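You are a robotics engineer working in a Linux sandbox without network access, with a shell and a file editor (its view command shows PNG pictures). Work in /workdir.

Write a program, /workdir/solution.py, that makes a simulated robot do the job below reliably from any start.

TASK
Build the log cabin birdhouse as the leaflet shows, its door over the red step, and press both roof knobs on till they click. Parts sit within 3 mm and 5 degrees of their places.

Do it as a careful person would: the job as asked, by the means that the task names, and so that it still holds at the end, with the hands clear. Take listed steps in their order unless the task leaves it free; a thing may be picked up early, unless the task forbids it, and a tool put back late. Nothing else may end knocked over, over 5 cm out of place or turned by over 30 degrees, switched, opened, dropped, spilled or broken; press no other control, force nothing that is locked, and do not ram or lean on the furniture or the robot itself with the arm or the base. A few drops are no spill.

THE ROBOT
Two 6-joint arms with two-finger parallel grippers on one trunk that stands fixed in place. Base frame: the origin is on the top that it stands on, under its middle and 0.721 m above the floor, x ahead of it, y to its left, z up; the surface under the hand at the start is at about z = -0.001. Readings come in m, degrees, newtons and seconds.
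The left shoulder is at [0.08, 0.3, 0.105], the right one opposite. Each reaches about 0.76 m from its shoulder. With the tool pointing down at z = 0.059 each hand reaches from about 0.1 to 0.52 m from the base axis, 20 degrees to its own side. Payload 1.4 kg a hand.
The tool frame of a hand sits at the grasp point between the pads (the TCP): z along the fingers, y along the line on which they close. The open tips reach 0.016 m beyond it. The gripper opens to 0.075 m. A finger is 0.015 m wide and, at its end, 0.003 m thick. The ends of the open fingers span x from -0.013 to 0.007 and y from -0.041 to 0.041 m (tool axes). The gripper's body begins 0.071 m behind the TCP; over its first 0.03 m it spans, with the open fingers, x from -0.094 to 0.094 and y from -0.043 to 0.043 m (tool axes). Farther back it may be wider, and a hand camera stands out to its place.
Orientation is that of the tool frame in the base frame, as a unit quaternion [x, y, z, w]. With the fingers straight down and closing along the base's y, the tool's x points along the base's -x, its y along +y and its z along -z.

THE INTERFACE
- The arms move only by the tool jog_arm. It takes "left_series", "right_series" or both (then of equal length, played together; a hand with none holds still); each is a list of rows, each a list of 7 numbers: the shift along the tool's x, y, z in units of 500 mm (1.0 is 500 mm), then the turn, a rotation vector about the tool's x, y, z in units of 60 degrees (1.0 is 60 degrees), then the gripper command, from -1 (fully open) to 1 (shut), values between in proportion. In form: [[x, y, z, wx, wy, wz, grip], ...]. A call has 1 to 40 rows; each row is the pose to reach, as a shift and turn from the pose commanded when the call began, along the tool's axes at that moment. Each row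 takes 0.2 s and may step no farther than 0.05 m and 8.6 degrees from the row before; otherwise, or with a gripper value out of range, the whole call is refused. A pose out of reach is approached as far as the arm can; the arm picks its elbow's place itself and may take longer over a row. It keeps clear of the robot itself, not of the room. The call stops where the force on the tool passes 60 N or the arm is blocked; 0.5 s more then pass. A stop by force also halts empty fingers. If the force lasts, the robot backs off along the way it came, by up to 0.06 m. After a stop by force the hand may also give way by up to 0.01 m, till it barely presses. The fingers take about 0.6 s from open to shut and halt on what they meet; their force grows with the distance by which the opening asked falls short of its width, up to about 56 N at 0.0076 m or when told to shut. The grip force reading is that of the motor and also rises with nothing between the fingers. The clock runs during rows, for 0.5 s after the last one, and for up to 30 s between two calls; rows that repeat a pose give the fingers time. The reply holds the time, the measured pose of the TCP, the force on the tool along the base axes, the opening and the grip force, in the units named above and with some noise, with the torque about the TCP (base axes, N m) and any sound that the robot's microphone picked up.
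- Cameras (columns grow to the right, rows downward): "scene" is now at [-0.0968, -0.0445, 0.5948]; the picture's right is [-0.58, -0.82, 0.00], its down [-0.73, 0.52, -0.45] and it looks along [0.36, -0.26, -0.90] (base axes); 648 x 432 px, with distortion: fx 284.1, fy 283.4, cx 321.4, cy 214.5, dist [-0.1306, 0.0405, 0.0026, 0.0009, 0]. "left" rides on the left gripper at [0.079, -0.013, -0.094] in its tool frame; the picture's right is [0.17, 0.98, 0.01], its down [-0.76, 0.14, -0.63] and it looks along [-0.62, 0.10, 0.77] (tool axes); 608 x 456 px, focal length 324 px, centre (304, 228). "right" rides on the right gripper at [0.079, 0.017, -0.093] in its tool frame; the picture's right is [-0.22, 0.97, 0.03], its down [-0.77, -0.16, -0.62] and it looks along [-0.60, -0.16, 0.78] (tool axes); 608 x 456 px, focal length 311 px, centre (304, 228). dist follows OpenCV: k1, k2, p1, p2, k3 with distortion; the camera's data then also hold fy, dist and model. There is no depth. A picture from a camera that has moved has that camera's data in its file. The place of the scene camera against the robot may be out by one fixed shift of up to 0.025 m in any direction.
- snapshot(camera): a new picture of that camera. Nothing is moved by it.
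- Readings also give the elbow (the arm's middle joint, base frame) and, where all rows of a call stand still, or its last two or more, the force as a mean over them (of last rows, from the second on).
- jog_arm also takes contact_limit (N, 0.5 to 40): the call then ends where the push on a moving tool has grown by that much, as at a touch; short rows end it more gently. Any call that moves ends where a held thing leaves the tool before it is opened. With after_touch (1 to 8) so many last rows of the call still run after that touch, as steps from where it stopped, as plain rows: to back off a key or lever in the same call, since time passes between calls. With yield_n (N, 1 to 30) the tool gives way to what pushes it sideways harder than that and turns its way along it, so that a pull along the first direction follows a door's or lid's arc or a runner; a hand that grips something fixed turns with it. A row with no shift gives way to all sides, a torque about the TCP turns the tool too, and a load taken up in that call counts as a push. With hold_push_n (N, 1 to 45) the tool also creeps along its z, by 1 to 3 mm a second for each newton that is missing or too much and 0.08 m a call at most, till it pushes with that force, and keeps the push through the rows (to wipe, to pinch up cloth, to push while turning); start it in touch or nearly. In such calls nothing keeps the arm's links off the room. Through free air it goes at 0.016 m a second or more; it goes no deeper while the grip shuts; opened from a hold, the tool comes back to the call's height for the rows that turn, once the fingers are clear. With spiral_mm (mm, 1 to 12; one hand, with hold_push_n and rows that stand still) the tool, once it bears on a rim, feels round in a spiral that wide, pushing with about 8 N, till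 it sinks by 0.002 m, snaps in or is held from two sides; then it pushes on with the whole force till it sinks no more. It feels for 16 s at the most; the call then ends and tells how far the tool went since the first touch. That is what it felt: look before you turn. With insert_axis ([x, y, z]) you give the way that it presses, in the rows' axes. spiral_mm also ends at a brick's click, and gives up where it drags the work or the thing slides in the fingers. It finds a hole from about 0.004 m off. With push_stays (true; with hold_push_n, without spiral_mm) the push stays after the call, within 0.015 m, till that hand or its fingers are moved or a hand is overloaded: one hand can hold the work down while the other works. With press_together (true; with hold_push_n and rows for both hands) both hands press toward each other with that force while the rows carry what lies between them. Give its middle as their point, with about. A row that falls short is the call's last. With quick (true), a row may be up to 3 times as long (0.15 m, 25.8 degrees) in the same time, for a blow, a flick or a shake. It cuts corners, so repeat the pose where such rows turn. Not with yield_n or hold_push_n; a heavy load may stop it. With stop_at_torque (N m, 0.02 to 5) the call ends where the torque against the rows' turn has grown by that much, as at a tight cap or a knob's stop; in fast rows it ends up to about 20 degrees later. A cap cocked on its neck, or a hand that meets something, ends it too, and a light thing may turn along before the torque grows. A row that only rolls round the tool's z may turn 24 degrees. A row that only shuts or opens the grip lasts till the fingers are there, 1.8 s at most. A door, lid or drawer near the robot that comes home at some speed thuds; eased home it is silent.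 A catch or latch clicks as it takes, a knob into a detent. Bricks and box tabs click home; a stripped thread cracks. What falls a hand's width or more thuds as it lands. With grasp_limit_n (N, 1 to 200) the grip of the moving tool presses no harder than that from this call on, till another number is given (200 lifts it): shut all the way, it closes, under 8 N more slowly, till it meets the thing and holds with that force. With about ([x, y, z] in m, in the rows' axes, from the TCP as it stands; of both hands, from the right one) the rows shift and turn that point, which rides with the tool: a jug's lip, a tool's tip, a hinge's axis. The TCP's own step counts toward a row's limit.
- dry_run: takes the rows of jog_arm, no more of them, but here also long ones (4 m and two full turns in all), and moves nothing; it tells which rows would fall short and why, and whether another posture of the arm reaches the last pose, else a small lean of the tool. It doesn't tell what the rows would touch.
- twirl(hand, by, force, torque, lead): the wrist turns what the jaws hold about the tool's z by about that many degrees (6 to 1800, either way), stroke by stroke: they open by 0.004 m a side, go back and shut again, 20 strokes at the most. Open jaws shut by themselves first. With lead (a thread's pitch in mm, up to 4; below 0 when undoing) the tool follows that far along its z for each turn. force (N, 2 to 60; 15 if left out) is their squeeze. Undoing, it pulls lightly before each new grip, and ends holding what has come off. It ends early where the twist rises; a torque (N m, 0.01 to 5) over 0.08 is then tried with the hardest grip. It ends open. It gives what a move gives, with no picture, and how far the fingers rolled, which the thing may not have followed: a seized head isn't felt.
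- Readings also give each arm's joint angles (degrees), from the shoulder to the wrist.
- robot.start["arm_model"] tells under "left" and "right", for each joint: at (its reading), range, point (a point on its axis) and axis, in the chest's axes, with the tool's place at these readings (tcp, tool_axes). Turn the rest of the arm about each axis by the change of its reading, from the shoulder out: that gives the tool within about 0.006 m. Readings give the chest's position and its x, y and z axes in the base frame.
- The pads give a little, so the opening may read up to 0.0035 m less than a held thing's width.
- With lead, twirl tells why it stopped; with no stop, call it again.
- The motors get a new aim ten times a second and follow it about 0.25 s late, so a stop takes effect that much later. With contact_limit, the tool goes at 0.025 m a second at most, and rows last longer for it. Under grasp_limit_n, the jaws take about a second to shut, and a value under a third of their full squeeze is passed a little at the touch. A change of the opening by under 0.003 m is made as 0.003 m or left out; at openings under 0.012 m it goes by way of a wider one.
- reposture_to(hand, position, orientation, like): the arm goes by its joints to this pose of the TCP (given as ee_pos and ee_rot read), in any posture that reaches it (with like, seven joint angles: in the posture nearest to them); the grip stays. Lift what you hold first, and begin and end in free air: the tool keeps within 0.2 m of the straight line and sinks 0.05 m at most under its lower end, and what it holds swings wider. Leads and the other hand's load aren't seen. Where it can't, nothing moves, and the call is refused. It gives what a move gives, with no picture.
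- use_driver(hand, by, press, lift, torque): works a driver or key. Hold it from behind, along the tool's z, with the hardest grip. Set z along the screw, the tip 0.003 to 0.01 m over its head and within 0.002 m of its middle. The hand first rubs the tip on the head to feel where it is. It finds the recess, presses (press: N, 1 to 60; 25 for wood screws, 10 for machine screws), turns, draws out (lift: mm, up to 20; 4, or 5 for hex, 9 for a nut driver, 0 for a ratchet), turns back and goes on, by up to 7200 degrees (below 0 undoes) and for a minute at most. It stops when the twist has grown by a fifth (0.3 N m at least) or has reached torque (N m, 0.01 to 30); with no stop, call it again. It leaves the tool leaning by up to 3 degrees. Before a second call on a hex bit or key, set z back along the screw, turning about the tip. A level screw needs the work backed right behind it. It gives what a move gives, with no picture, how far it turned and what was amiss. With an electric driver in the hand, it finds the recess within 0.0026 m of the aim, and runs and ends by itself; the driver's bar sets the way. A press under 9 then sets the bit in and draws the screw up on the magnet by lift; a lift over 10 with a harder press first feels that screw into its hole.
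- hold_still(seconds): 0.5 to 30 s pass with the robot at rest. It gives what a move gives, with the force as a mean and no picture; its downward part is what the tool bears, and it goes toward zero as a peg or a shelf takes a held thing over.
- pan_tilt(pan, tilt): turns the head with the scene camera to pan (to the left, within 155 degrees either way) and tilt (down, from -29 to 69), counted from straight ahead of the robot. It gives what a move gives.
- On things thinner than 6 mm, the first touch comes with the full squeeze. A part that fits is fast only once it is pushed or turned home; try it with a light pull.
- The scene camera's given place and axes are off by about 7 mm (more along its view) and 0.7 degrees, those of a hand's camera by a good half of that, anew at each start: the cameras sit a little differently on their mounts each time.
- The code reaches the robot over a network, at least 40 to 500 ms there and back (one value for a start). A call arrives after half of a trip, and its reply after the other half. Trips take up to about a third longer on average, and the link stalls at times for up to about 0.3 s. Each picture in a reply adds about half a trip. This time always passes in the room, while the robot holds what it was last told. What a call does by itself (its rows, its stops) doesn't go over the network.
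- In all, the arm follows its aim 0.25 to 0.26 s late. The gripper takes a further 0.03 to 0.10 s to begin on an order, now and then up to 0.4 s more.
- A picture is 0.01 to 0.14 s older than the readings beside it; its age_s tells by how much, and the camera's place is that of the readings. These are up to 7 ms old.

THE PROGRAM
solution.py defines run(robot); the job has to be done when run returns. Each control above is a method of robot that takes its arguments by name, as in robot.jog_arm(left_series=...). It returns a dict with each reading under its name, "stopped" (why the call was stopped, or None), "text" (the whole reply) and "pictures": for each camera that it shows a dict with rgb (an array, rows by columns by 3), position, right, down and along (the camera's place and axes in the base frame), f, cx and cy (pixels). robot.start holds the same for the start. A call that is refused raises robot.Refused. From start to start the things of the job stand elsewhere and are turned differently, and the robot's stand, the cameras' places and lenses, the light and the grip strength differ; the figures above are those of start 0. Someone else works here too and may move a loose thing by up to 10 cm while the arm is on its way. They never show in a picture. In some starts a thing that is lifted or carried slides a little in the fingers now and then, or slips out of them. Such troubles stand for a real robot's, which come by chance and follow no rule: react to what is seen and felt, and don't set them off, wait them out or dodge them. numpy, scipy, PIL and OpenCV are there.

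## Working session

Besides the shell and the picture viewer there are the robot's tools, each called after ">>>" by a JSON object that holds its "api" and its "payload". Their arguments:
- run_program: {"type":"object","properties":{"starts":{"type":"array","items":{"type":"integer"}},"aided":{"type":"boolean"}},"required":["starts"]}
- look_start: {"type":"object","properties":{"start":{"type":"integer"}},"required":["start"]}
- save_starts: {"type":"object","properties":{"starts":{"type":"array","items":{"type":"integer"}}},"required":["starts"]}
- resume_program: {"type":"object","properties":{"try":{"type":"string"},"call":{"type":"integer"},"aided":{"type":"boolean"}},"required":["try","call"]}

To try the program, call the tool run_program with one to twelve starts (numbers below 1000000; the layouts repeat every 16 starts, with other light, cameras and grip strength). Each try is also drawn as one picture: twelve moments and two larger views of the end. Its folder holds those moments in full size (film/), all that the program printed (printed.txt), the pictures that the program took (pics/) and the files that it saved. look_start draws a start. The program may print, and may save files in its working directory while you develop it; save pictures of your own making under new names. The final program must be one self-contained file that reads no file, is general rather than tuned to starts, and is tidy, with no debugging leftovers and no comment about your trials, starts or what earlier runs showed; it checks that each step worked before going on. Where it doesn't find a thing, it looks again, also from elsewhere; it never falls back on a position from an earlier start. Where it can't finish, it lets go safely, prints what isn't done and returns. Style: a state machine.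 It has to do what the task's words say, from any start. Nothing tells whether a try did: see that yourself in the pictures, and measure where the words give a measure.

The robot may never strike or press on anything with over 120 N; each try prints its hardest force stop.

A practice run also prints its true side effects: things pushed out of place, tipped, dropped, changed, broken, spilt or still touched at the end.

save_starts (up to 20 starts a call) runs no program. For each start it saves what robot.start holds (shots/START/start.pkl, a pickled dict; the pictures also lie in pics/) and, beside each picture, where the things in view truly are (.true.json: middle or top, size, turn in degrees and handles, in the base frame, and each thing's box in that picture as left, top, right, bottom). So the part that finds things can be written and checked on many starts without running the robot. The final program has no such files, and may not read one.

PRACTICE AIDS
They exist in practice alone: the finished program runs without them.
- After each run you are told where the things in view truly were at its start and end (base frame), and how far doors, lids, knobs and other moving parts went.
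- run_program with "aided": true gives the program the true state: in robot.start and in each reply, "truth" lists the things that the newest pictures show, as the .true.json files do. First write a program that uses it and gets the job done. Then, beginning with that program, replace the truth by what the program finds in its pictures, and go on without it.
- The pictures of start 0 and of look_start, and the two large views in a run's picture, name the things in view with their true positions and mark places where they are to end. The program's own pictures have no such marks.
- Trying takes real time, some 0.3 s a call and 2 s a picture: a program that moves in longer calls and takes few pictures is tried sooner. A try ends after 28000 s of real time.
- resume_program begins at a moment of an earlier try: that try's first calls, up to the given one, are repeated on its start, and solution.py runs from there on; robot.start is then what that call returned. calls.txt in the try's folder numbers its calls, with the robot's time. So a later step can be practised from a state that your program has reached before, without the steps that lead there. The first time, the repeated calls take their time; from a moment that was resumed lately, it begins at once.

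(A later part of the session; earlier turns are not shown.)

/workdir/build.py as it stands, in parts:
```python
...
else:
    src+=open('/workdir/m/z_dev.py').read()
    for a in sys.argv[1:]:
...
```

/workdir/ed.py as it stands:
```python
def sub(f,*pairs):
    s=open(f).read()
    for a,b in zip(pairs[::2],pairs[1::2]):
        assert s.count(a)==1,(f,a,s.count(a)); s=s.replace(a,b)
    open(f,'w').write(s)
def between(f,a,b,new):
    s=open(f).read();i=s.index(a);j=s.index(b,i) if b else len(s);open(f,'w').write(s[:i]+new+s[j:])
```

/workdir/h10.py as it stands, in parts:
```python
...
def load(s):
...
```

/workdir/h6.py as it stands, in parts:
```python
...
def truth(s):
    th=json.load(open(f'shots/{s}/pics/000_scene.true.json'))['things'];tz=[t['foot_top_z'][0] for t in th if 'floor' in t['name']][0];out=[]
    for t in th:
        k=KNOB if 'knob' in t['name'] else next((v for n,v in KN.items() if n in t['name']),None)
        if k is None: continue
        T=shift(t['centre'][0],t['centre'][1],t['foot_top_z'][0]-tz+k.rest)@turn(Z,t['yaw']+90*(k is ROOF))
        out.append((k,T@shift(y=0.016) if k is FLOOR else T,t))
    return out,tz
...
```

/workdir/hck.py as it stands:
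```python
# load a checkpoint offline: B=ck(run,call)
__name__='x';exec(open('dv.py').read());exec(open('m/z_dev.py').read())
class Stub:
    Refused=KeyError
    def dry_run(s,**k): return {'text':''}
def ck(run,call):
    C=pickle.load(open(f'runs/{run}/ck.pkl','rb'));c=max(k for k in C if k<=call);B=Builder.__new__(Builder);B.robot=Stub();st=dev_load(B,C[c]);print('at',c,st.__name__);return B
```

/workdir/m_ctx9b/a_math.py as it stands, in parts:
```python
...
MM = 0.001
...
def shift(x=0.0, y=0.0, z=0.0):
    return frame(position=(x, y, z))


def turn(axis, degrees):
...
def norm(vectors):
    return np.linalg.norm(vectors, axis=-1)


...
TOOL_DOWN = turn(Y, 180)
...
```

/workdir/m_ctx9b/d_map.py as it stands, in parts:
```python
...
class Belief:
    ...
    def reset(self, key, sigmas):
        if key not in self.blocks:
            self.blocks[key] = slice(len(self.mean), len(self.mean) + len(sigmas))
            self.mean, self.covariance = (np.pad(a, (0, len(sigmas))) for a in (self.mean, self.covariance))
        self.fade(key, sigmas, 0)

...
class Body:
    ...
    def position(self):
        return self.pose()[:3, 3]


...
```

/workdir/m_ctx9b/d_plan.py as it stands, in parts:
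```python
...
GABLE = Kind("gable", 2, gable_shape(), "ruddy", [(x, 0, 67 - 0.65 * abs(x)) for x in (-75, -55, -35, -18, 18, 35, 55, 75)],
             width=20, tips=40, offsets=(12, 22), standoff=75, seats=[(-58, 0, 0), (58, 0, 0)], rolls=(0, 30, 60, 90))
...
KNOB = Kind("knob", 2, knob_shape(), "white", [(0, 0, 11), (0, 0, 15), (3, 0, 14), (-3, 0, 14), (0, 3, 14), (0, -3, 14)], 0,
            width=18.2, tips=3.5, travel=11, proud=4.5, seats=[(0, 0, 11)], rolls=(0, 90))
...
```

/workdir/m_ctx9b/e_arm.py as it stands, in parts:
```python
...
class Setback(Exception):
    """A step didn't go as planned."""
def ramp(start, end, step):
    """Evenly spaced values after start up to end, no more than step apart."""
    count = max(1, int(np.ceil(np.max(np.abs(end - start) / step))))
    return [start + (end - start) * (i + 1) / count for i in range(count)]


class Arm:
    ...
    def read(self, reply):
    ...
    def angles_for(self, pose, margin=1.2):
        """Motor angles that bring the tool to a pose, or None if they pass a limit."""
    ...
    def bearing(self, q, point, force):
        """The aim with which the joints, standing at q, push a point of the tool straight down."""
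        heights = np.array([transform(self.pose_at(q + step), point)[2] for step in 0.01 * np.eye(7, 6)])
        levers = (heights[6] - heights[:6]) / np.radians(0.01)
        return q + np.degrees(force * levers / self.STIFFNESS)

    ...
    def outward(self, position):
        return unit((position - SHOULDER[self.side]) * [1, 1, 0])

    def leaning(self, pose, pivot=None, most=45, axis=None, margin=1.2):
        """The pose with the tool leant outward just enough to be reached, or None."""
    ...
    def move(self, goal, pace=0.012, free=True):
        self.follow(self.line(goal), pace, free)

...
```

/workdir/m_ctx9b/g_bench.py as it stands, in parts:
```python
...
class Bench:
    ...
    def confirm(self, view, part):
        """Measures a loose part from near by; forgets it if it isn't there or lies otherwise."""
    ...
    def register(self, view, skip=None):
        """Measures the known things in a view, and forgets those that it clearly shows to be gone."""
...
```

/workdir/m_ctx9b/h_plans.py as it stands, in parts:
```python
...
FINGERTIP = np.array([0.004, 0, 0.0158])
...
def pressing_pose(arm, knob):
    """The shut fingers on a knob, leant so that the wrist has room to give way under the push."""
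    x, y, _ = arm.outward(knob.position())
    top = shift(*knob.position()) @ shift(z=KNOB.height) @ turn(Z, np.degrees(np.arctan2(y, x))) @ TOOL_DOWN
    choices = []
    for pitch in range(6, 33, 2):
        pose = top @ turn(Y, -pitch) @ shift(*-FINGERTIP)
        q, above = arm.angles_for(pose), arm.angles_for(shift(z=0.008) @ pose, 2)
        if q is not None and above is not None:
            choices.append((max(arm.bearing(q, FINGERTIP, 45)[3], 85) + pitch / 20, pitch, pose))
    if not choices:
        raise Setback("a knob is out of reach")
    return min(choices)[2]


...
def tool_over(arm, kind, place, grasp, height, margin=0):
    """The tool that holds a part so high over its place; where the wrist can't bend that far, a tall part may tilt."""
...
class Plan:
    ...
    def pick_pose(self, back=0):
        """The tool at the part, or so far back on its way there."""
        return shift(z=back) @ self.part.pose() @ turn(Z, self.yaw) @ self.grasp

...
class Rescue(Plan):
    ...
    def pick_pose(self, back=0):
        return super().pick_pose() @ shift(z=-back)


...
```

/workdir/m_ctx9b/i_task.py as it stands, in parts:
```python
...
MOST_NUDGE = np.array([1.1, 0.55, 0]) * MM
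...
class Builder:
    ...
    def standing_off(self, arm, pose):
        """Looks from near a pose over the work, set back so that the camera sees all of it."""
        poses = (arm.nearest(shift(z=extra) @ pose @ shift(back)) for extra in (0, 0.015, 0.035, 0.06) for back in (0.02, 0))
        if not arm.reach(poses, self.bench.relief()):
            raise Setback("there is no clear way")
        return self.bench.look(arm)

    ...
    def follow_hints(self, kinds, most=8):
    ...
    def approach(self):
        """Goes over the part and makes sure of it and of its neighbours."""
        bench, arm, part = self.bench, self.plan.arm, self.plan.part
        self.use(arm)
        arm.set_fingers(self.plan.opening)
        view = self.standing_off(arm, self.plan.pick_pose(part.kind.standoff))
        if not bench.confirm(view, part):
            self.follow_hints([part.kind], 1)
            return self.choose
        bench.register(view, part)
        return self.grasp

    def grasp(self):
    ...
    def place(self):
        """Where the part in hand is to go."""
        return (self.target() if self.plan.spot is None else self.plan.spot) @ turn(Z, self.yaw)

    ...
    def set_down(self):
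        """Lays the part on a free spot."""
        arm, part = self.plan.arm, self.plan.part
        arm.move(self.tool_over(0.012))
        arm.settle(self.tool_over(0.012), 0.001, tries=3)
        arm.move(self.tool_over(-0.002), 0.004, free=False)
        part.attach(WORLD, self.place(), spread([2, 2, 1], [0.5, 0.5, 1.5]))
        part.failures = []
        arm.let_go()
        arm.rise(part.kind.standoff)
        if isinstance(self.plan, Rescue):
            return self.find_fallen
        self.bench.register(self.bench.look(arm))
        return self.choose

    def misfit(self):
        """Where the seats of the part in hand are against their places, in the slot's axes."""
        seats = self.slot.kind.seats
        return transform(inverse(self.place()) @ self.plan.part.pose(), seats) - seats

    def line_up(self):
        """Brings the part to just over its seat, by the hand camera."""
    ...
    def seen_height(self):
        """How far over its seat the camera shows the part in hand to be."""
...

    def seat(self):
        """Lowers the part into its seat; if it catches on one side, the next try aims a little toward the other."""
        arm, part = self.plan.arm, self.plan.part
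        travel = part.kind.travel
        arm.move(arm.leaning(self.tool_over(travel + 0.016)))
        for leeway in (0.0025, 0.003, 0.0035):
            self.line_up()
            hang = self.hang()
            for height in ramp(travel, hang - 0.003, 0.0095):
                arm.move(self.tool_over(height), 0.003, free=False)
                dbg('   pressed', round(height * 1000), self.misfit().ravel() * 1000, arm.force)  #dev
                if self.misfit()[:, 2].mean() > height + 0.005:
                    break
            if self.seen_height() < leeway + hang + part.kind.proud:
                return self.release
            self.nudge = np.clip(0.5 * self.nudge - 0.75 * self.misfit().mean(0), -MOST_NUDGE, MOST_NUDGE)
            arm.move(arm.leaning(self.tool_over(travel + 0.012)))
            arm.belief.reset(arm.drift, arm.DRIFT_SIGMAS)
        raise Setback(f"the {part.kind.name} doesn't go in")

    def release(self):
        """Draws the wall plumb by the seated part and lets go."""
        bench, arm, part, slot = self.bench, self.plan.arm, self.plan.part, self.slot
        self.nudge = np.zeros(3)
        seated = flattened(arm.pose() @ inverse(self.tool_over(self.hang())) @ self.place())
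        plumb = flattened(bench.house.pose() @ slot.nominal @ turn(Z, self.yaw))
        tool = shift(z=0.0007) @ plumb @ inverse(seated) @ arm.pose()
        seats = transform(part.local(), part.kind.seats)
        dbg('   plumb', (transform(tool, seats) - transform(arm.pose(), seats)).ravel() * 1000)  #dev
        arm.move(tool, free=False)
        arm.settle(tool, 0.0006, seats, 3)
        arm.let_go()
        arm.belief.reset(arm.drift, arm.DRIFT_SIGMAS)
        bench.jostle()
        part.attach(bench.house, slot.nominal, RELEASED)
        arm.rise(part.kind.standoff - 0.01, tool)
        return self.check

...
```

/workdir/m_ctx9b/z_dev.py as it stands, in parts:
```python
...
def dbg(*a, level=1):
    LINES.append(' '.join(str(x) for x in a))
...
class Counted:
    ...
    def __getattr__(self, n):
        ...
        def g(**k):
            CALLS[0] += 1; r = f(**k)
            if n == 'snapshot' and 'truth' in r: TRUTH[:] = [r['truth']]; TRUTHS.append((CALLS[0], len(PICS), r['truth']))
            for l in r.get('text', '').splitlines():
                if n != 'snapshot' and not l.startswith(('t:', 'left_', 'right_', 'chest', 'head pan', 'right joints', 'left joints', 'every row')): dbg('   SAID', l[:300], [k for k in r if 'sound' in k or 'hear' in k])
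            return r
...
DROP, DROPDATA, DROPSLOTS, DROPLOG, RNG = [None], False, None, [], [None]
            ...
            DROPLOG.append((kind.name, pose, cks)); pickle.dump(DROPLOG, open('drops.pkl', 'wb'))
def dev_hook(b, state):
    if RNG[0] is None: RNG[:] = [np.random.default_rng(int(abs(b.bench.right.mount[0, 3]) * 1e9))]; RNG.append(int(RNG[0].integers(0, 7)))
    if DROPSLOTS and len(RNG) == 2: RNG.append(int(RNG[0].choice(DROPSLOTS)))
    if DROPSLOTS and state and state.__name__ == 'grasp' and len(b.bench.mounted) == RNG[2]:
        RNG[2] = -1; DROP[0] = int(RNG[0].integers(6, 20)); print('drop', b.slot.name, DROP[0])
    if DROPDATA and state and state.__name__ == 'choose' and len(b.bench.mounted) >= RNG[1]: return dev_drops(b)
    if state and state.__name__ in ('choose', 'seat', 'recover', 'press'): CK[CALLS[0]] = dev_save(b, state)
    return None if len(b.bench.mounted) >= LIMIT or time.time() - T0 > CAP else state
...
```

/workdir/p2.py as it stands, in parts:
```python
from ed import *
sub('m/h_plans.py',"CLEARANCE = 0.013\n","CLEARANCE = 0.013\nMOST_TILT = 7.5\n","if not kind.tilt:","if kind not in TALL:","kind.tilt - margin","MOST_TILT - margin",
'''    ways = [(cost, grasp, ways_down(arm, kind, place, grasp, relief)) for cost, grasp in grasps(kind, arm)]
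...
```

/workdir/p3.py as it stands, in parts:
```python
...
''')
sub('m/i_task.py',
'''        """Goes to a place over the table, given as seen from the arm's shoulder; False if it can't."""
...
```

```bash
cd /workdir && f=runs/025_start107/dbg.txt; grep -nE "SETBACK|== (press|inspect|recover)|touch|pushed|SAID" $f | tail -42 | sed 's/  */ /g' | cut -c1-135 | grep -vE "pushed (6|14|22) "
```

```text
1065: SAID stops so far: 1, the hardest at 60 N []
1068: SAID stops so far: 1, the hardest at 60 N []
1069: SAID stops so far: 1, the hardest at 60 N []
1071: SAID stops so far: 1, the hardest at 60 N []
1074: SAID stops so far: 1, the hardest at 60 N []
1076: SAID stops so far: 1, the hardest at 60 N []
1078: SAID stops so far: 1, the hardest at 60 N []
1084: SAID stops so far: 1, the hardest at 60 N []
1085: SAID stops so far: 1, the hardest at 60 N []
1092: SAID stops so far: 1, the hardest at 60 N []
1094: SAID stops so far: 1, the hardest at 60 N []
1097: SAID stops so far: 1, the hardest at 60 N []
1099: SAID stops so far: 1, the hardest at 60 N []
1108: SAID stops so far: 1, the hardest at 60 N []
1110: SAID stops so far: 1, the hardest at 60 N []
1111: SAID stops so far: 1, the hardest at 60 N []
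1113: SAID stops so far: 1, the hardest at 60 N []
1123:== press t=834 call 696
1124: SAID stops so far: 1, the hardest at 60 N []
1125: SAID stops so far: 1, the hardest at 60 N []
1130: SAID stops so far: 1, the hardest at 60 N []
1131: SAID stops so far: 1, the hardest at 60 N []
1133: SAID stops so far: 1, the hardest at 60 N []
1135: SAID stops so far: 1, the hardest at 60 N []
1137: SAID stops so far: 1, the hardest at 60 N []
1138: touch [ 0.6 0.1 -0.3] [2.9 0.1 3.5] lean 11.999999999999972 lead [-0.2 -0.4 0.4 -0.5 -0.3 -0.1]
1139: SAID stops so far: 1, the hardest at 60 N []
1141: SAID stops so far: 1, the hardest at 60 N []
1143: SAID heard: snap ['heard']
1144: SAID stops so far: 1, the hardest at 60 N ['heard']
1146: SAID stops so far: 1, the hardest at 60 N []
1148: SAID stops so far: 1, the hardest at 60 N []
1150: SAID stops so far: 1, the hardest at 60 N []
1152:== inspect t=854 call 713
1153: SAID stops so far: 1, the hardest at 60 N []
1160: SAID stops so far: 1, the hardest at 60 N []
1168: SAID stops so far: 1, the hardest at 60 N []
1178: SAID stops so far: 1, the hardest at 60 N []
1179: SAID stops so far: 1, the hardest at 60 N []
```

```bash
cd /workdir && f=runs/025_start107/dbg.txt; n=$(grep -n SETBACK $f | head -1 | cut -d: -f1); sed -n "$((n-22)),$((n+8))p" $f | grep -v "stops so far" | sed 's/  */ /g; s/ sd .*//' | cut -c1-150; f=runs/025_start101/dbg.txt;  sed -n '319,330p;338,342p' $f | sed 's/  */ /g' | cut -c1-130
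```

```text
 fit 112 floor@371,-262 n=0 sc=0.00 m=0.00 [0. 0. 0. 0. 0. 0.]
 fit 112 gable@415,-259 n=0 sc=0.00 m=0.00 [0. 0. 0. 0. 0. 0.]
 fit 112 knob@416,-258 n=69 sc=0.78 m=0.73 [ 0.1 1.3 1.6 0.9 0.4 -0. ]
 PLACED [1.1 0.4 1.2] vs nominal [ 0. 0.8 1.2 0.9 0.3 -0. ]
 fit 112 knob@415,-259 n=69 sc=0.77 m=0.73 [1. 0.2 1. 0.4 0.1 0.1]
 WALL [[-0.7, -0.1], [-0.4, 0.3], [-0.6, 0.2]]
 TRUTH {'door gable': [-1.5, 0.0, 0.5], 'plain gable': [-0.8, 0.1, 0.5], 'roof': [-1.2, 0.1, 0.0]}
== choose knob 2 t=781 call 652
== press knob 2 t=781 call 652
 fit 113 floor@371,-262 n=186 sc=0.80 m=0.67 [ 0.2 0.9 -1.5 0.6 0.1 0. ]
 fit 113 floor@370,-261 n=0 sc=0.00 m=0.00 [0. 0. 0. 0. 0. 0.]
 fit 113 knob@415,-259 n=51 sc=0.84 m=0.78 [ 0.5 1. -0. -0. 0.1 0. ]
 settle [ 0.8 0.3 -1.8] [-0.1 0.7 0.1 -0.1 -0.1 0.1]
 settle [-0.7 -0.4 -2. ] [-0.1 -0.3 -0. 0.2 -0.3 -0.1]
 settle [0.2 0.8 3.3] [-0.1 -0. -0.9 -0.3 -0.1 -0.1]
 settle [0.3 0.8 1.5] [-0.1 0.8 0.4 -0.4 0. -0. ]
 touch [-0.2 0.1 1.5] [ 1.9 -0.4 3. ] lean 28.0 lead [-0.1 -0.1 0.3 -0.4 0. -0.5]
 pushed 6 [-3.3 -0.9 -1.9] [-1.4 0.8 5. ] q [ 4.9 3.2 87.4 65.1 92.9 1.2]
 pushed 14 [-5.8 -1. -3.9] [-1.6 -0.1 14.2] q [ 4.9 2.7 88.2 64.9 92.9 1.2]
 SAID heard: snap ['heard']
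 SAID stopped in row 11 (right hand): the force on the tool passed its limit at 60 N (the readings are from after the stop); the commanded pose is now
!! SETBACK stopped in row 11 (right hand): the force on the tool passed its limit at 60 N (the readings are from after the stop); the commanded pose i
== recover knob 2 t=799 call 665
== choose knob 2 t=802 call 667
 plan right knob@271,164 1.54 255 [ 4.1 0. 20.1] 14 Plan tool 14 att 0 False
== approach knob 2 t=802 call 667
 fit 37 short log@309,-190 n=153 sc=0.83 m=0.65 [-1.9 0.3 1.1 -0.1 0. -0.5] sd [1.9 0.4 2.2 1.5 1.8 0.5]
 fit 37 floor@329,-215 n=710 sc=0.82 m=0.75 [-2. 0. 0.3 0. -0.1 -0.2] sd [1. 1. 0.8 0.3 0.3 0.3]
 fit 37 floor@329,-215 n=296 sc=0.81 m=0.54 [-1.3 -0.1 -0.2 0.1 -0.1 -0.1] sd [0.8 0.8 0.7 0.3 0.3 0.3]
 fit 37 long log@374,-217 n=69 sc=0.84 m=0.76 [-0.4 -0.3 0.1 0. -0. -0.1] sd [0.4 0.5 0.5 0.6 0.2 0.3]
 fit 37 long log@284,-214 n=171 sc=0.84 m=0.78 [-0.2 0. 0.1 0.2 -0.1 -0.1] sd [0.3 0.4 0.4 0.7 0.2 0.2]
== seat short log 2 t=293 call 177
 before look [ 0.5 0.3 10.9 0.5 0.1 10.9]
 fit 38 short log@331,-158 n=153 sc=0.83 m=0.64 [ 0. 0. 0. 0.1 -0.1 -0. ] sd [1.5 0.2 1.8 1. 1.5 0.2]
 fit 38 floor@329,-216 n=446 sc=0.83 m=0.78 [ 1.5 1.1 -0.1 0.2 -0. 0.2] sd [0.5 0.6 0.5 0.2 0.2 0.2]
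 fit 38 floor@329,-216 n=144 sc=0.80 m=0.72 [ 1.3 1.1 0.1 0.2 -0. 0.2] sd [0.5 0.5 0.5 0.2 0.2 0.2]
 fit 38 long log@374,-217 n=53 sc=0.82 m=0.67 [ 0.3 -0.2 -0.5 -0. -0.1 0.1] sd [0.4 0.4 0.4 0.6 0.2 0.2]
 fit 38 long log@284,-214 n=131 sc=0.84 m=0.78 [0.5 0.5 0.3 0.2 0.2 0. ] sd [0.3 0.3 0.4 0.7 0.2 0.2]
 fit 39 short log@331,-156 n=153 sc=0.82 m=0.67 [-0. -0. 0.1 -0.3 0.1 0. ] sd [0.5 0.2 0.6 1. 0.7 0.2]
 fit 39 floor@329,-216 n=398 sc=0.80 m=0.68 [ 0.8 0.1 -0.3 0.3 0.2 0.1] sd [1.7 1.7 1.6 0.5 0.5 0.6]
 fit 39 floor@329,-216 n=141 sc=0.79 m=0.61 [ 0.3 -0. 0.5 0. -0. 0. ] sd [1.1 1.1 1.1 0.5 0.5 0.5]
 fit 39 long log@374,-217 n=52 sc=0.84 m=0.67 [-0. -0.2 -0.1 -0.1 -0.4 -0.1] sd [0.6 0.6 0.6 0.6 0.3 0.3]
 fit 39 long log@284,-214 n=103 sc=0.86 m=0.67 [0.2 0.4 0.1 0.1 0.4 0.1] sd [0.5 0.4 0.5 0.7 0.3 0.2]
```

```bash
cd /workdir && sed -n '661,667p' runs/025_start107/calls.txt | cut -c1-260; for r in runs/02[0-5]_start*; do awk -v r=$(basename $r) '/   touch/{match($0,/lean [0-9.]+/); le=substr($0,RSTART+5,4)} /   pushed/{last=$0} /   eased/{if(last!=""){gsub(/ +/," ",last); sub(/ q .*/,"",last); if(le+0>=21.5) print r, le, last; last=""}}' $r/dbg.txt; done
```

```text
661 790.0 s jog_arm
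662 791.3 s jog_arm
663 793.7 s jog_arm
664 796.5 s jog_arm
665 799.3 s jog_arm
666 800.0 s reposture_to
667 801.6 s jog_arm
023_start104 21.9  pushed 14 [-0.7 -1.1 -3.8] [-0.3 -0.4 13.6]awk: fatal: cannot open file `runs/021_start79/dbg.txt' for reading: No such file or directory
```

```bash
cd /workdir && cat > t77.py <<'E'
exec(open('hck.py').read())
B=ck('025_start107',652);b=B.bench;arm=b.right;knob=[s.part for s in B.slots if s.part][-1]
x, y, _ = arm.outward(knob.position())
top = shift(*knob.position()) @ shift(z=KNOB.height) @ turn(Z, np.degrees(np.arctan2(y, x))) @ TOOL_DOWN
for pitch in range(6,33,2):
    pose = top @ turn(Y, -pitch) @ shift(*-FINGERTIP)
    q, above = arm.angles_for(pose), arm.angles_for(shift(z=0.008) @ pose, 2)
    if q is not None: print(pitch,q[3].round(1),above is not None,arm.bearing(q,FINGERTIP,45)[3].round(1),end=' | ')
E
python t77.py; echo; for r in runs/02[0235]_start*; do awk -v r=$(basename $r) '/   touch/{match($0,/lean [0-9.]+/); le=substr($0,RSTART+5,4)} /   pushed/{last=$0} /   eased|SETBACK/{if(last!=""){gsub(/[][]/," ",last); split(last,a," "); printf "%.0f %d %.1f\n", le, a[2], sqrt(a[3]^2+a[4]^2); last=""}}' $r/dbg.txt; done | sort -n | awk '{n[$1]++; s[$1]=s[$1]" "$2":"$3} END{for(k in n) print k, n[k], substr(s[k],1,200)}' | sort -n
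```

```text
at 652 press
14 85.3 False 88.9 | 16 82.3 True 88.2 | 18 79.3 True 87.6 | 20 76.4 True 87.0 | 22 73.5 True 86.4 | 24 70.7 True 85.8 | 26 67.9 True 85.2 | 28 65.1 True 84.7 | 30 62.3 True 84.1 | 32 59.5 True 83.5 | 
6 11  14:0.2 14:0.7 22:0.4 22:0.6 33:0.5 33:2.2 38:1.0 38:1.5 43:0.7 6:0.1 6:0.5
8 17  14:0.2 14:0.3 14:0.4 14:0.7 22:0.4 22:0.7 22:1.0 22:1.9 28:2.7 33:1.1 38:0.6 38:0.8 38:2.3 43:0.5 47:1.4 47:1.6 51:0.7
10 26  14:0.2 14:0.5 14:0.7 14:1.2 22:0.1 22:0.2 22:0.6 22:1.0 22:1.2 22:1.4 28:0.8 28:1.8 28:1.9 28:2.2 28:2.5 33:0.1 33:0.5 33:0.8 33:1.3 33:1.6 38:0.6 38:2.2 43:0.7 43:1.3 47:0.4 47:2.0
12 10  14:1.1 14:1.4 22:0.5 22:0.9 22:1.1 22:1.3 33:2.2 33:2.3 38:1.2 43:0.8
14 9  22:0.6 28:1.8 28:2.4 28:2.7 33:2.0 33:2.7 33:3.1 38:2.1 43:1.8
16 5  14:0.4 14:1.5 22:1.3 28:2.6 6:0.6
18 1  22:2.1
22 1  14:1.3
28 1  14:5.9
```

```bash
cd /workdir && python - <<'E'
import pickle
T=pickle.load(open('runs/025_start101/truth.pkl','rb'))
for c,n,tr in T:
    if n in (37,38,39,41,43,49,51,53,59,61,62,63):
        th=tr['things'] if isinstance(tr,dict) else tr
        print(n,[(t['name'][0],*[round(1000*v) for v in t['centre']],t['yaw'],t['tilt']) for t in th if 'log' in t['name'] and -.23<t['centre'][1]<-.1])
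E
grep -h "width" runs/025_start101/dbg.txt | tr -d ' width' | tr '\n' ' '; cat t63.py; python t63.py 025 | tail -14
```

```text
37 [('s', 323, -185, 76, -1.0, 0), ('l', 296, -210, 22, 89.0, 0), ('l', 386, -212, 22, -91.0, 0)]
38 [('s', 343, -155, 43, -1.0, 0), ('l', 296, -210, 22, 89.0, 0), ('l', 386, -212, 22, -91.0, 0)]
39 [('s', 343, -152, 37, -1.0, 0), ('l', 295, -210, 23, 89.0, 5), ('l', 386, -212, 22, -91.0, 0)]
41 [('s', 342, -153, 36, -1.0, 1), ('l', 295, -210, 22, 89.0, 0), ('l', 386, -212, 22, -91.0, 0)]
43 [('s', 342, -153, 36, -1.0, 1), ('l', 296, -210, 22, 89.0, 0), ('l', 386, -212, 22, -91.0, 0)]
49 [('s', 343, -153, 36, -1.0, 0), ('l', 295, -210, 22, 89.0, 0), ('l', 386, -212, 22, -91.0, 0)]
51 [('s', 342, -153, 37, -1.0, 0), ('l', 295, -210, 22, 89.0, 0), ('l', 386, -212, 22, -91.0, 0)]
53 [('s', 341, -154, 37, -1.0, 1), ('l', 296, -210, 22, 89.0, 0), ('l', 386, -212, 22, -91.0, 0)]
59 [('s', 344, -151, 37, -1.0, 0), ('l', 295, -210, 22, 89.0, 1), ('l', 386, -212, 22, -91.0, 0)]
61 [('s', 342, -153, 36, -1.0, 0), ('l', 295, -210, 22, 89.0, 0), ('l', 386, -212, 22, -91.0, 0)]
62 [('s', 342, -153, 32, 0.0, 0), ('l', 295, -211, 22, 89.0, 0), ('l', 386, -212, 22, -91.0, 0)]
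63 [('s', 342, -153, 32, 0.0, 0), ('l', 295, -211, 22, 89.0, 0), ('l', 386, -212, 22, -91.0, 0)]
0.0192 0.0189 0.0192 0.0192 0.0192 0.0192 0.0189 0.0192 0.0192 0.0192 0.0189 0.0192 0.0192 0.0192 0.0192 0.0205 0.0189 0.0195 0.0195 0.017 0.0163 0.0166 import glob,re,numpy as np,collections
np.set_printoptions(precision=1,suppress=True,linewidth=200)
import sys
n=collections.Counter()
for d in sorted(sum([glob.glob(f'runs/{r}_start*') for r in sys.argv[1:]],[])):
    L=open(d+'/dbg.txt').read().splitlines();seq=[];name=None
    for l in L:
        if l.startswith('== seat'): name=' '.join(l.split(' t=')[0].split()[2:])
        if 'SEEN' in l:
            s=np.array(l.split('[')[1].strip(']').split(),float).reshape(-1,3);seq.append(s)
        if l.startswith('== release'):
            k=re.sub(r' \d','',name);n[k,len(seq)]+=1
            if len(seq)>1 and 'gable' not in name: print(d[-11:],name,' | '.join('%s z%s'%(s.mean(0)[:2],s[:,2]) for s in seq))
            seq=[]
print(sorted(n.items()))
25_start101 short log 2 [-1.  -0.7] z[4.9 4.4] | [-0.4  0.1] z[4.2 3.2] | [-0.6 -0.4] z[3.7 2.7] | [-1.  -0.6] z[3.9 3.3] | [-0.9 -0.5] z[4.3 3.3] | [0.3 1.3] z[5.  4.3] | [-1.8 -1.6] z[5.3 4.3] | [-0.4 -0.6] z[2.9 2.3]
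25_start101 long log 6 [-1.   2.1] z[4.  4.2] | [ 0.4 -0.5] z[ 0.1 -0.2]
25_start102 long log 1 [-0.2  2.1] z[4.7 5.1] | [ 0.1 -0.6] z[0.9 0.6]
25_start102 short log 6 [-1.9 -0.9] z[5.  4.7] | [0.7 0.5] z[0.4 0.3]
25_start105 long log 6 [-0.8  1.9] z[5.2 5.8] | [ 0.6 -2.1] z[5.7 5.8] | [0.7 0. ] z[5.9 5.7] | [ 0.2 -0.2] z[5.  6.3] | [-0.5  1. ] z[5.  5.7] | [ 0.3 -0.8] z[6.4 7.4] | [1.9 0.8] z[4.7 6.2] | [-1.6 -0.9] z[5.6 6.1] | [2.  0.2] z[6.1 8.1] | [0.3 0.6] z[5.5 6.7] | [-0.6 -0.9] z[5.8 8.7] | [1.2 2.9] z[5.2 6.9] | [ 0.4 -0.6] z[0.8 2. ]
25_start107 short log 2 [-2.4 -0.2] z[5.4 5. ] | [ 1.  -0.1] z[0.8 0. ]
25_start110 short log 5 [-1.8  1.3] z[5.4 4.7] | [ 0.4 -0.1] z[0.9 0.4]
25_start111 short log 2 [-0.8 -0.6] z[5.2 4.9] | [0.1 0.6] z[0.7 0. ]
25_start114 long log 1 [0.  1.9] z[4.6 4.9] | [ 0.4 -0.3] z[0.2 0.6]
25_start114 short log 3 [2.2 0.2] z[5.  4.5] | [-0.2  0.6] z[0.8 0.6]
25_start120 short log 2 [-0.9 -0.9] z[5.  5.2] | [0.3 0.4] z[0.3 0.2]
25_start120 long log 3 [-0.2  3. ] z[4.5 4.9] | [ 1.  -0.3] z[0.5 0.7]
25_start122 short log 2 [-1.2  1.6] z[5.4 5.4] | [ 0.9 -0.6] z[0.7 0.8]
[(('door gable', 1), 11), (('door gable', 2), 1), (('knob', 1), 24), (('long log', 1), 67), (('long log', 2), 4), (('long log', 13), 1), (('plain gable', 1), 11), (('plain gable', 2), 1), (('roof', 1), 12), (('short log', 1), 64), (('short log', 2), 7), (('short log', 8), 1)]
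```

```bash
cd /workdir && cat > p5.py <<'E'
from ed import *
sub('m/h_plans.py',"85) + pitch / 20, pitch","85) + (pitch / 14) ** 3, pitch")
sub('m/i_task.py',
"""        view = self.standing_off(arm, self.plan.pick_pose(part.kind.standoff))
        if not bench.confirm(view, part):
            self.follow_hints([part.kind], 1)
            return self.choose
        bench.register(view, part)
        return self.grasp
""","""        view, expected = self.standing_off(arm, self.plan.pick_pose(part.kind.standoff)), part.position()
        if not bench.confirm(view, part):
            self.follow_hints([part.kind], 1)
            return self.choose
        bench.register(view, part)
        dbg('   moved', (part.position() - expected) * 1000)  #dev
        return self.grasp if norm((part.position() - expected)[:2]) < 0.006 else self.choose
""",
'''"""Goes over the part and makes sure of it and of its neighbours."""''','''"""Goes over the part and makes sure of it and of its neighbours; if it has moved, the plan is made anew."""''',
"""        if isinstance(self.plan, Rescue):
            return self.find_fallen""","""        if isinstance(self.plan, Rescue) or self.setbacks_in_hand:
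            return self.find_fallen""")
between('m/i_task.py','    def seat(self)','    def release(self)','''    def lower(self, hang):
        """Goes down till the part is lightly pressed on, or till it is held up."""
        for height in ramp(self.plan.part.kind.travel, hang - 0.003, 0.0095):
            self.plan.arm.move(self.tool_over(height), 0.003, free=False)
            dbg('   pressed', round(height * 1000), self.misfit().ravel() * 1000, self.plan.arm.force)  #dev
            if self.misfit()[:, 2].mean() > height + 0.005:
                return

    def wiggle(self):
        """Rubs a notched part that has caught to and fro under a light push, till it sinks."""
        for way in (X, -X, Y, -Y, X + Y, -X - Y, X - Y, Y - X):
            if self.misfit()[:, 2].max() > 0.002:
                aside = shift(*0.0015 * self.place()[:3, :3] @ way)
                self.plan.arm.move(aside @ self.tool_over(-0.003), 0.003, free=False)
                dbg('   wiggled', way[:2], self.misfit().ravel() * 1000, self.plan.arm.force)  #dev

    def seat(self):
        """Lowers the part into its seat; if it catches on one side, the next try aims a little toward the other."""
        arm, kind = self.plan.arm, self.plan.part.kind
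        arm.move(arm.leaning(self.tool_over(kind.travel + 0.016)))
        for attempt in range(3):
            attempt = dev_attempt(self, attempt)  #dev
            self.line_up()
            hang = self.hang()
            self.lower(hang)
            if attempt and kind in (*LOGS, GABLE):
                self.wiggle()
            if self.seen_height() < 0.0025 + 0.0005 * attempt + hang + kind.proud:
                return self.release
            self.nudge = np.clip(0.5 * self.nudge - 0.75 * self.misfit().mean(0), -MOST_NUDGE, MOST_NUDGE)
            arm.move(arm.leaning(self.tool_over(kind.travel + 0.012)))
            arm.belief.reset(arm.drift, arm.DRIFT_SIGMAS)
        raise Setback(f"the {kind.name} doesn't go in")

''')
sub('m/z_dev.py',"def dev_hook(b, state):","""STRESS = 0
def dev_attempt(b, attempt):
    if STRESS and attempt == 0 and b.plan.part.kind in (*LOGS, GABLE):
        if RNG[0] is None: dev_hook(b, None)
        a = RNG[0].uniform(0, 6.283); b.nudge = STRESS * MM * np.array([np.cos(a), np.sin(a), 0]); dbg('   STRESS', b.nudge * 1000); return 0.001
    return attempt
def dev_hook(b, state):""","'every row')","'every row', 'stops so far')")
E
python p5.py; grep -n "^X, Y, Z\|^X =" m/a_math.py; python build.py LIMIT=5 STRESS=0.01 025_start101@177
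```

```text
18:X, Y, Z = 0, 1, 2
resume at call 177
2659 lines 480 kB
```

>>> {"api": "resume_program", "payload": {"try": "025_start101", "call": 177}}

```text
start 101: the program ran to its end; ended at 302 s after 6 calls; force stops 0; side effects: wren short1 is still touched; wren long4 is still touched; picture: runs/026_start101/film.png
truly, at the start (base frame, m): birdhouse floor middle [0.357, -0.211, 0.009], turned 89.0 degrees; long log middle [0.448, -0.628, 0.012], turned 11.0 degrees; long log middle [0.442, -0.565, 0.012], turned 7.0 degrees; short log middle [0.408, -0.021, 0.012], turned 6.0 degrees; short log middle [0.397, 0.027, 0.012], turned -3.0 degrees; long log middle [0.428, -0.523, 0.012], turned 12.0 degrees; long log middle [0.419, -0.475, 0.012], turned 19.0 degrees; short log middle [0.394, 0.069, 0.012], turned -3.0 degrees; short log middle [0.396, 0.125, 0.012], turned 6.0 degrees; long log middle [0.395, -0.434, 0.012], turned 20.0 degrees; long log middle [0.388, -0.382, 0.012], turned -166.0 degrees; short log middle [0.402, 0.175, 0.012], turned 7.0 degrees; short log middle [0.406, 0.224, 0.012], turned -177.0 degrees; door gable middle [0.292, 0.062, 0.05], turned -97.0 degrees; plain gable middle [0.223, 0.049, 0.05], turned -99.0 degrees; birdhouse roof middle [0.256, -0.611, 0.039], turned 99.0 degrees
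truly, at the end (base frame, m): birdhouse floor middle [0.357, -0.211, 0.009], turned 89.0 degrees; long log middle [0.448, -0.628, 0.012], turned 11.0 degrees; short log middle [0.34, -0.269, 0.032], turned -1.0 degrees; short log middle [0.343, -0.153, 0.036], turned -1.0 degrees; long log middle [0.419, -0.475, 0.012], turned 19.0 degrees; short log middle [0.394, 0.069, 0.012], turned -3.0 degrees; short log middle [0.396, 0.125, 0.012], turned 6.0 degrees; long log middle [0.296, -0.21, 0.022], turned 89.0 degrees; long log middle [0.386, -0.212, 0.022], turned -91.0 degrees; short log middle [0.402, 0.175, 0.012], turned 7.0 degrees; short log middle [0.406, 0.224, 0.012], turned -177.0 degrees; door gable middle [0.292, 0.062, 0.05], turned -97.0 degrees; plain gable middle [0.223, 0.049, 0.05], turned -99.0 degrees; birdhouse roof middle [0.256, -0.611, 0.039], turned 99.0 degrees; roof knob middle [0.298, 0.176, 0.012], turned -123.0 degrees; roof knob middle [0.108, 0.122, 0.006], turned 32.0 degrees
Traceback (most recent call last):
  File "solution.py", line 2643, in run
    b.run()
    ~~~~~^^
  File "solution.py", line 1927, in run
    state = state()
  File "solution.py", line 2342, in seat
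    self.wiggle()
    ~~~~~~~~~~~^^
  File "solution.py", line 2328, in wiggle
    aside = shift(*0.0015 * self.place()[:3, :3] @ way)
                   ~~~~~~~~~~~~~~~~~~~~~~~~~~~~~~^~~~~
ValueError: matmul: Input operand 1 does not have enough dimensions (has 0, gufunc core with signature (n?,k),(k,m?)->(n?,m?) requires 1)
placed 3 pictures 1 real 258 cpu 1 sim 302.4
```

```bash
cd /workdir && cat > p6.py <<'E'
from ed import *
sub('m/i_task.py',"for way in (X, -X, Y, -Y, X + Y, -X - Y, X - Y, Y - X):","for azimuth in (0, 180, 90, 270, 45, 225, 135, 315):",
"aside = shift(*0.0015 * self.place()[:3, :3] @ way)","aside = shift(*0.0018 * (self.place() @ turn(Z, azimuth))[:3, 0])","way[:2]","azimuth")
E
python p6.py; python build.py LIMIT=5 STRESS=0.01 025_start101@177
```

```text
resume at call 177
2659 lines 480 kB
```

>>> {"api": "resume_program", "payload": {"try": "025_start101", "call": 177}}

```text
start 101: the program ran to its end; ended at 412 s after 82 calls; force stops 0; side effects: none; picture: runs/027_start101/film.png
truly, at the start (base frame, m): birdhouse floor middle [0.357, -0.211, 0.009], turned 89.0 degrees; long log middle [0.448, -0.628, 0.012], turned 11.0 degrees; long log middle [0.442, -0.565, 0.012], turned 7.0 degrees; short log middle [0.408, -0.021, 0.012], turned 6.0 degrees; short log middle [0.397, 0.027, 0.012], turned -3.0 degrees; long log middle [0.428, -0.523, 0.012], turned 12.0 degrees; long log middle [0.419, -0.475, 0.012], turned 19.0 degrees; short log middle [0.394, 0.069, 0.012], turned -3.0 degrees; short log middle [0.396, 0.125, 0.012], turned 6.0 degrees; long log middle [0.395, -0.434, 0.012], turned 20.0 degrees; long log middle [0.388, -0.382, 0.012], turned -166.0 degrees; short log middle [0.402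, 0.175, 0.012], turned 7.0 degrees; short log middle [0.406, 0.224, 0.012], turned -177.0 degrees; door gable middle [0.292, 0.062, 0.05], turned -97.0 degrees; plain gable middle [0.223, 0.049, 0.05], turned -99.0 degrees; birdhouse roof middle [0.256, -0.611, 0.039], turned 99.0 degrees
truly, at the end (base frame, m): birdhouse floor middle [0.357, -0.211, 0.009], turned 89.0 degrees; long log middle [0.386, -0.211, 0.042], turned 89.0 degrees; short log middle [0.34, -0.269, 0.032], turned -1.0 degrees; short log middle [0.341, -0.153, 0.032], turned -1.0 degrees; long log middle [0.419, -0.475, 0.012], turned 19.0 degrees; short log middle [0.394, 0.069, 0.012], turned -3.0 degrees; short log middle [0.396, 0.125, 0.012], turned 6.0 degrees; long log middle [0.295, -0.21, 0.022], turned 89.0 degrees; long log middle [0.386, -0.212, 0.022], turned -91.0 degrees; short log middle [0.402, 0.175, 0.012], turned 7.0 degrees; short log middle [0.406, 0.224, 0.012], turned -177.0 degrees; door gable middle [0.292, 0.062, 0.05], turned -97.0 degrees; plain gable middle [0.223, 0.049, 0.05], turned -99.0 degrees; birdhouse roof middle [0.256, -0.611, 0.039], turned 99.0 degrees; roof knob middle [0.298, 0.176, 0.012], turned -123.0 degrees; roof knob middle [0.108, 0.122, 0.006], turned 32.0 degrees
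placed 4 pictures 11 real 174 cpu 6 sim 411.6
```

```bash
cd /workdir && grep -E "^==|pressed|wiggled|SEEN|PLACED|SETBACK" runs/027_start101/dbg.txt | sed 's/  */ /g' | cut -c1-100
```

```text
== seat short log 2 t=293 call 177
 pressed -3 [-0.1 0.1 4. -0.1 0.1 3.5] [-1.1 0.2 4.1]
 wiggled 0 [ 0.2 -0.7 4. 0.2 -0.5 3.5] [1.3 0.3 5.1]
 wiggled 180 [-0.4 0.6 3.6 -0.4 0.4 3.4] [-1.3 -0.5 4.7]
 wiggled 90 [-0.5 1. 3.7 -0.5 0.8 3.6] [-0.3 -0.1 4.6]
 wiggled 270 [ 0.5 -0.8 3.6 0.5 -0.6 3.5] [-0.7 -2.2 4.2]
 wiggled 45 [-0.1 0.8 3.7 -0.1 0.6 3.5] [3.3 2.1 7.1]
 wiggled 225 [ 0.3 -0.4 3.5 0.3 -0.2 3.4] [-2. 0.7 5.2]
 wiggled 135 [-0.6 1.2 3.6 -0.6 1. 3.4] [-0.1 0.2 5.4]
 wiggled 315 [ 0.3 -0.7 3.7 0.3 -0.3 3.5] [2.4 0.3 4.5]
 SEEN [-0.5 0.3 3.1 -0.5 0.4 3.1]
 pressed -3 [-0.3 -1.3 3.6 -0.3 -1.3 3.2] [ 2. -0.2 4.9]
 wiggled 0 [-0.1 -1.5 4.3 -0.1 -1.5 3.3] [3.2 0.8 6.4]
 wiggled 180 [-0.6 -0.4 4.2 -0.6 -0.6 3.1] [ 0.2 -0.6 5.7]
 wiggled 90 [-1.1 0.4 4.3 -1.1 0. 3.2] [1.8 1.3 5.3]
 wiggled 270 [-0.2 -1.5 4.2 -0.2 -1.5 3.1] [ 0.5 -1.2 5.5]
 wiggled 45 [-0.6 -0.6 4.1 -0.6 -0.8 3. ] [1.7 1.9 6.9]
 wiggled 225 [-0.6 -1.7 4.1 -0.6 -1.5 3.1] [-3.2 -1.5 3.4]
 wiggled 135 [-0.9 -0.2 4. -0.9 -0.4 3.2] [0.8 1.9 6. ]
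 wiggled 315 [-0.2 -1.6 4. -0.3 -1.4 3.2] [ 2.4 -0.3 6.1]
 SEEN [-0.6 -0.7 3.5 -0.6 -0.6 2.7]
 pressed -3 [-0.4 -0.4 3.9 -0.4 -0.4 3.2] [1.1 0.1 5.9]
 wiggled 0 [-0.2 -0.7 4. -0.2 -0.7 3.3] [2.5 1.1 6.9]
 wiggled 180 [-0.9 0.8 3.8 -0.9 0.5 3.1] [-0.8 0.1 5. ]
 wiggled 90 [-0.6 0.4 3.9 -0.6 0.1 3.2] [1.9 1.5 5.6]
 wiggled 270 [ 0.1 -1. 4. 0.1 -1.1 3.3] [-0.7 -1.6 5.7]
 wiggled 45 [-0.5 0.3 5. -0.5 0.1 3.5] [2.9 1.3 5.3]
 wiggled 225 [-0.7 -0. 3.8 -0.7 -0.3 3.4] [-3.1 -0.8 2.5]
 wiggled 135 [-1.3 0.8 3.8 -1.3 0.3 3.3] [2.6 1.2 5.6]
 wiggled 315 [-0.3 -0.7 4. -0.3 -0.8 3.3] [2.8 2. 6. ]
 SEEN [-0.7 -0.1 3.1 -0.7 -0.5 2.7]
== release short log 2 t=369 call 228
== check short log 2 t=374 call 231
 PLACED [-0.1 -0.5 0.8 -0.1 -0.2 -0.2] vs nominal [-0.1 -0.3 0.4 -0.8 0.6 0. ]
== choose long log 3 t=377 call 234
== approach long log 3 t=377 call 234
== grasp long log 3 t=383 call 238
== carry long log 3 t=393 call 246
== seat long log 3 t=398 call 249
 pressed -3 [0.4 0.4 0.2 0.4 0.2 0.3] [-1.9 0.4 2.5]
 SEEN [ 0.4 -0.3 0.7 0.3 -0.5 1.2]
== release long log 3 t=407 call 256
```

```bash
cd /workdir; ls; ls m; wc -l m/*.py; cat build.py
```

```text
build.py
collect.py
dv.py
e80.py
ed.py
fake.py
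g1.py
g2.py
g3.py
g4.py
g5.py
g6.py
h1.py
h10.py
h11.py
h12.py
h13.py
h14.py
h15.py
h16.py
h17.py
h2.py
h3.py
h4.py
h5.py
h6.py
h7.py
h8.py
h9.py
hck.py
hfall.py
k1.py
k2.py
k3.py
k4.py
k5.py
m
m_ctx2
m_ctx3
m_ctx4
m_ctx5
m_ctx7a
m_ctx8a
m_ctx8b
m_ctx9a
m_ctx9b
mont.py
my_view.png
o1.txt
o2.txt
p1.py
p2.py
p3.py
p4.py
p5.py
p6.py
pics
resume.pkl
runs
shots
sol_011.py
solution.py
src
start0
t1.py
t2.py
t20.py
t21.py
t22.py
t23.py
t24.py
t25.py
t26.py
t27.py
t28.py
t3.py
t4.py
t40.py
t41.py
t42.py
t5.py
t50.py
t51.py
t52.py
t53.py
t54.py
t55.py
t56.py
t57.py
t58.py
t59.py
t6.py
t60.py
t61.py
t62.py
t63.py
t64.py
t65.py
t66.py
t67.py
t68.py
t69.py
t7.py
t70.py
t71.py
t72.py
t73.py
t74.py
t75.py
t76.py
t77.py
t8.py
t9.py
tap.py
tdrop.py
tg.py
tk.py
ts.py
tsl.py
tt.py
tv.py
tw.py
v
a_math.py
b_shapes.py
c_vision.py
d_map.py
d_plan.py
e_arm.py
f_find.py
g_bench.py
h_plans.py
i_task.py
z_dev.py
   142 m/a_math.py
   274 m/b_shapes.py
   234 m/c_vision.py
   216 m/d_map.py
    72 m/d_plan.py
   359 m/e_arm.py
   103 m/f_find.py
   276 m/g_bench.py
   222 m/h_plans.py
   618 m/i_task.py
   139 m/z_dev.py
  2655 total
import glob,sys,re,pickle,base64
final='final' in sys.argv
src=''
for f in sorted(glob.glob('/workdir/m/[a-y]_*.py')): src+=open(f).read()
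if final: src=''.join(l for l in src.splitlines(True) if not l.rstrip().endswith('#dev'))
else:
    src+=open('/workdir/m/z_dev.py').read()
    for a in sys.argv[1:]:
        if '=' in a: src+=a+'\n'
        if '@' in a:   # runs/NNN_startK@call
            d,c=a.split('@');ck=pickle.load(open(f'/workdir/runs/{d}/ck.pkl','rb'));c=max(k for k in ck if k<=int(c));print('resume at call',c)
            pickle.dump((c,ck[c]),open('/workdir/resume.pkl','wb'))
            src+="import base64\nRESUME=(%d,base64.b64decode(%r))\n"%(c,base64.b64encode(ck[c]))
open('/workdir/solution.py','w').write(src);compile(src,'solution.py','exec');print(len(src.splitlines()),'lines',len(src)//1000,'kB')
```

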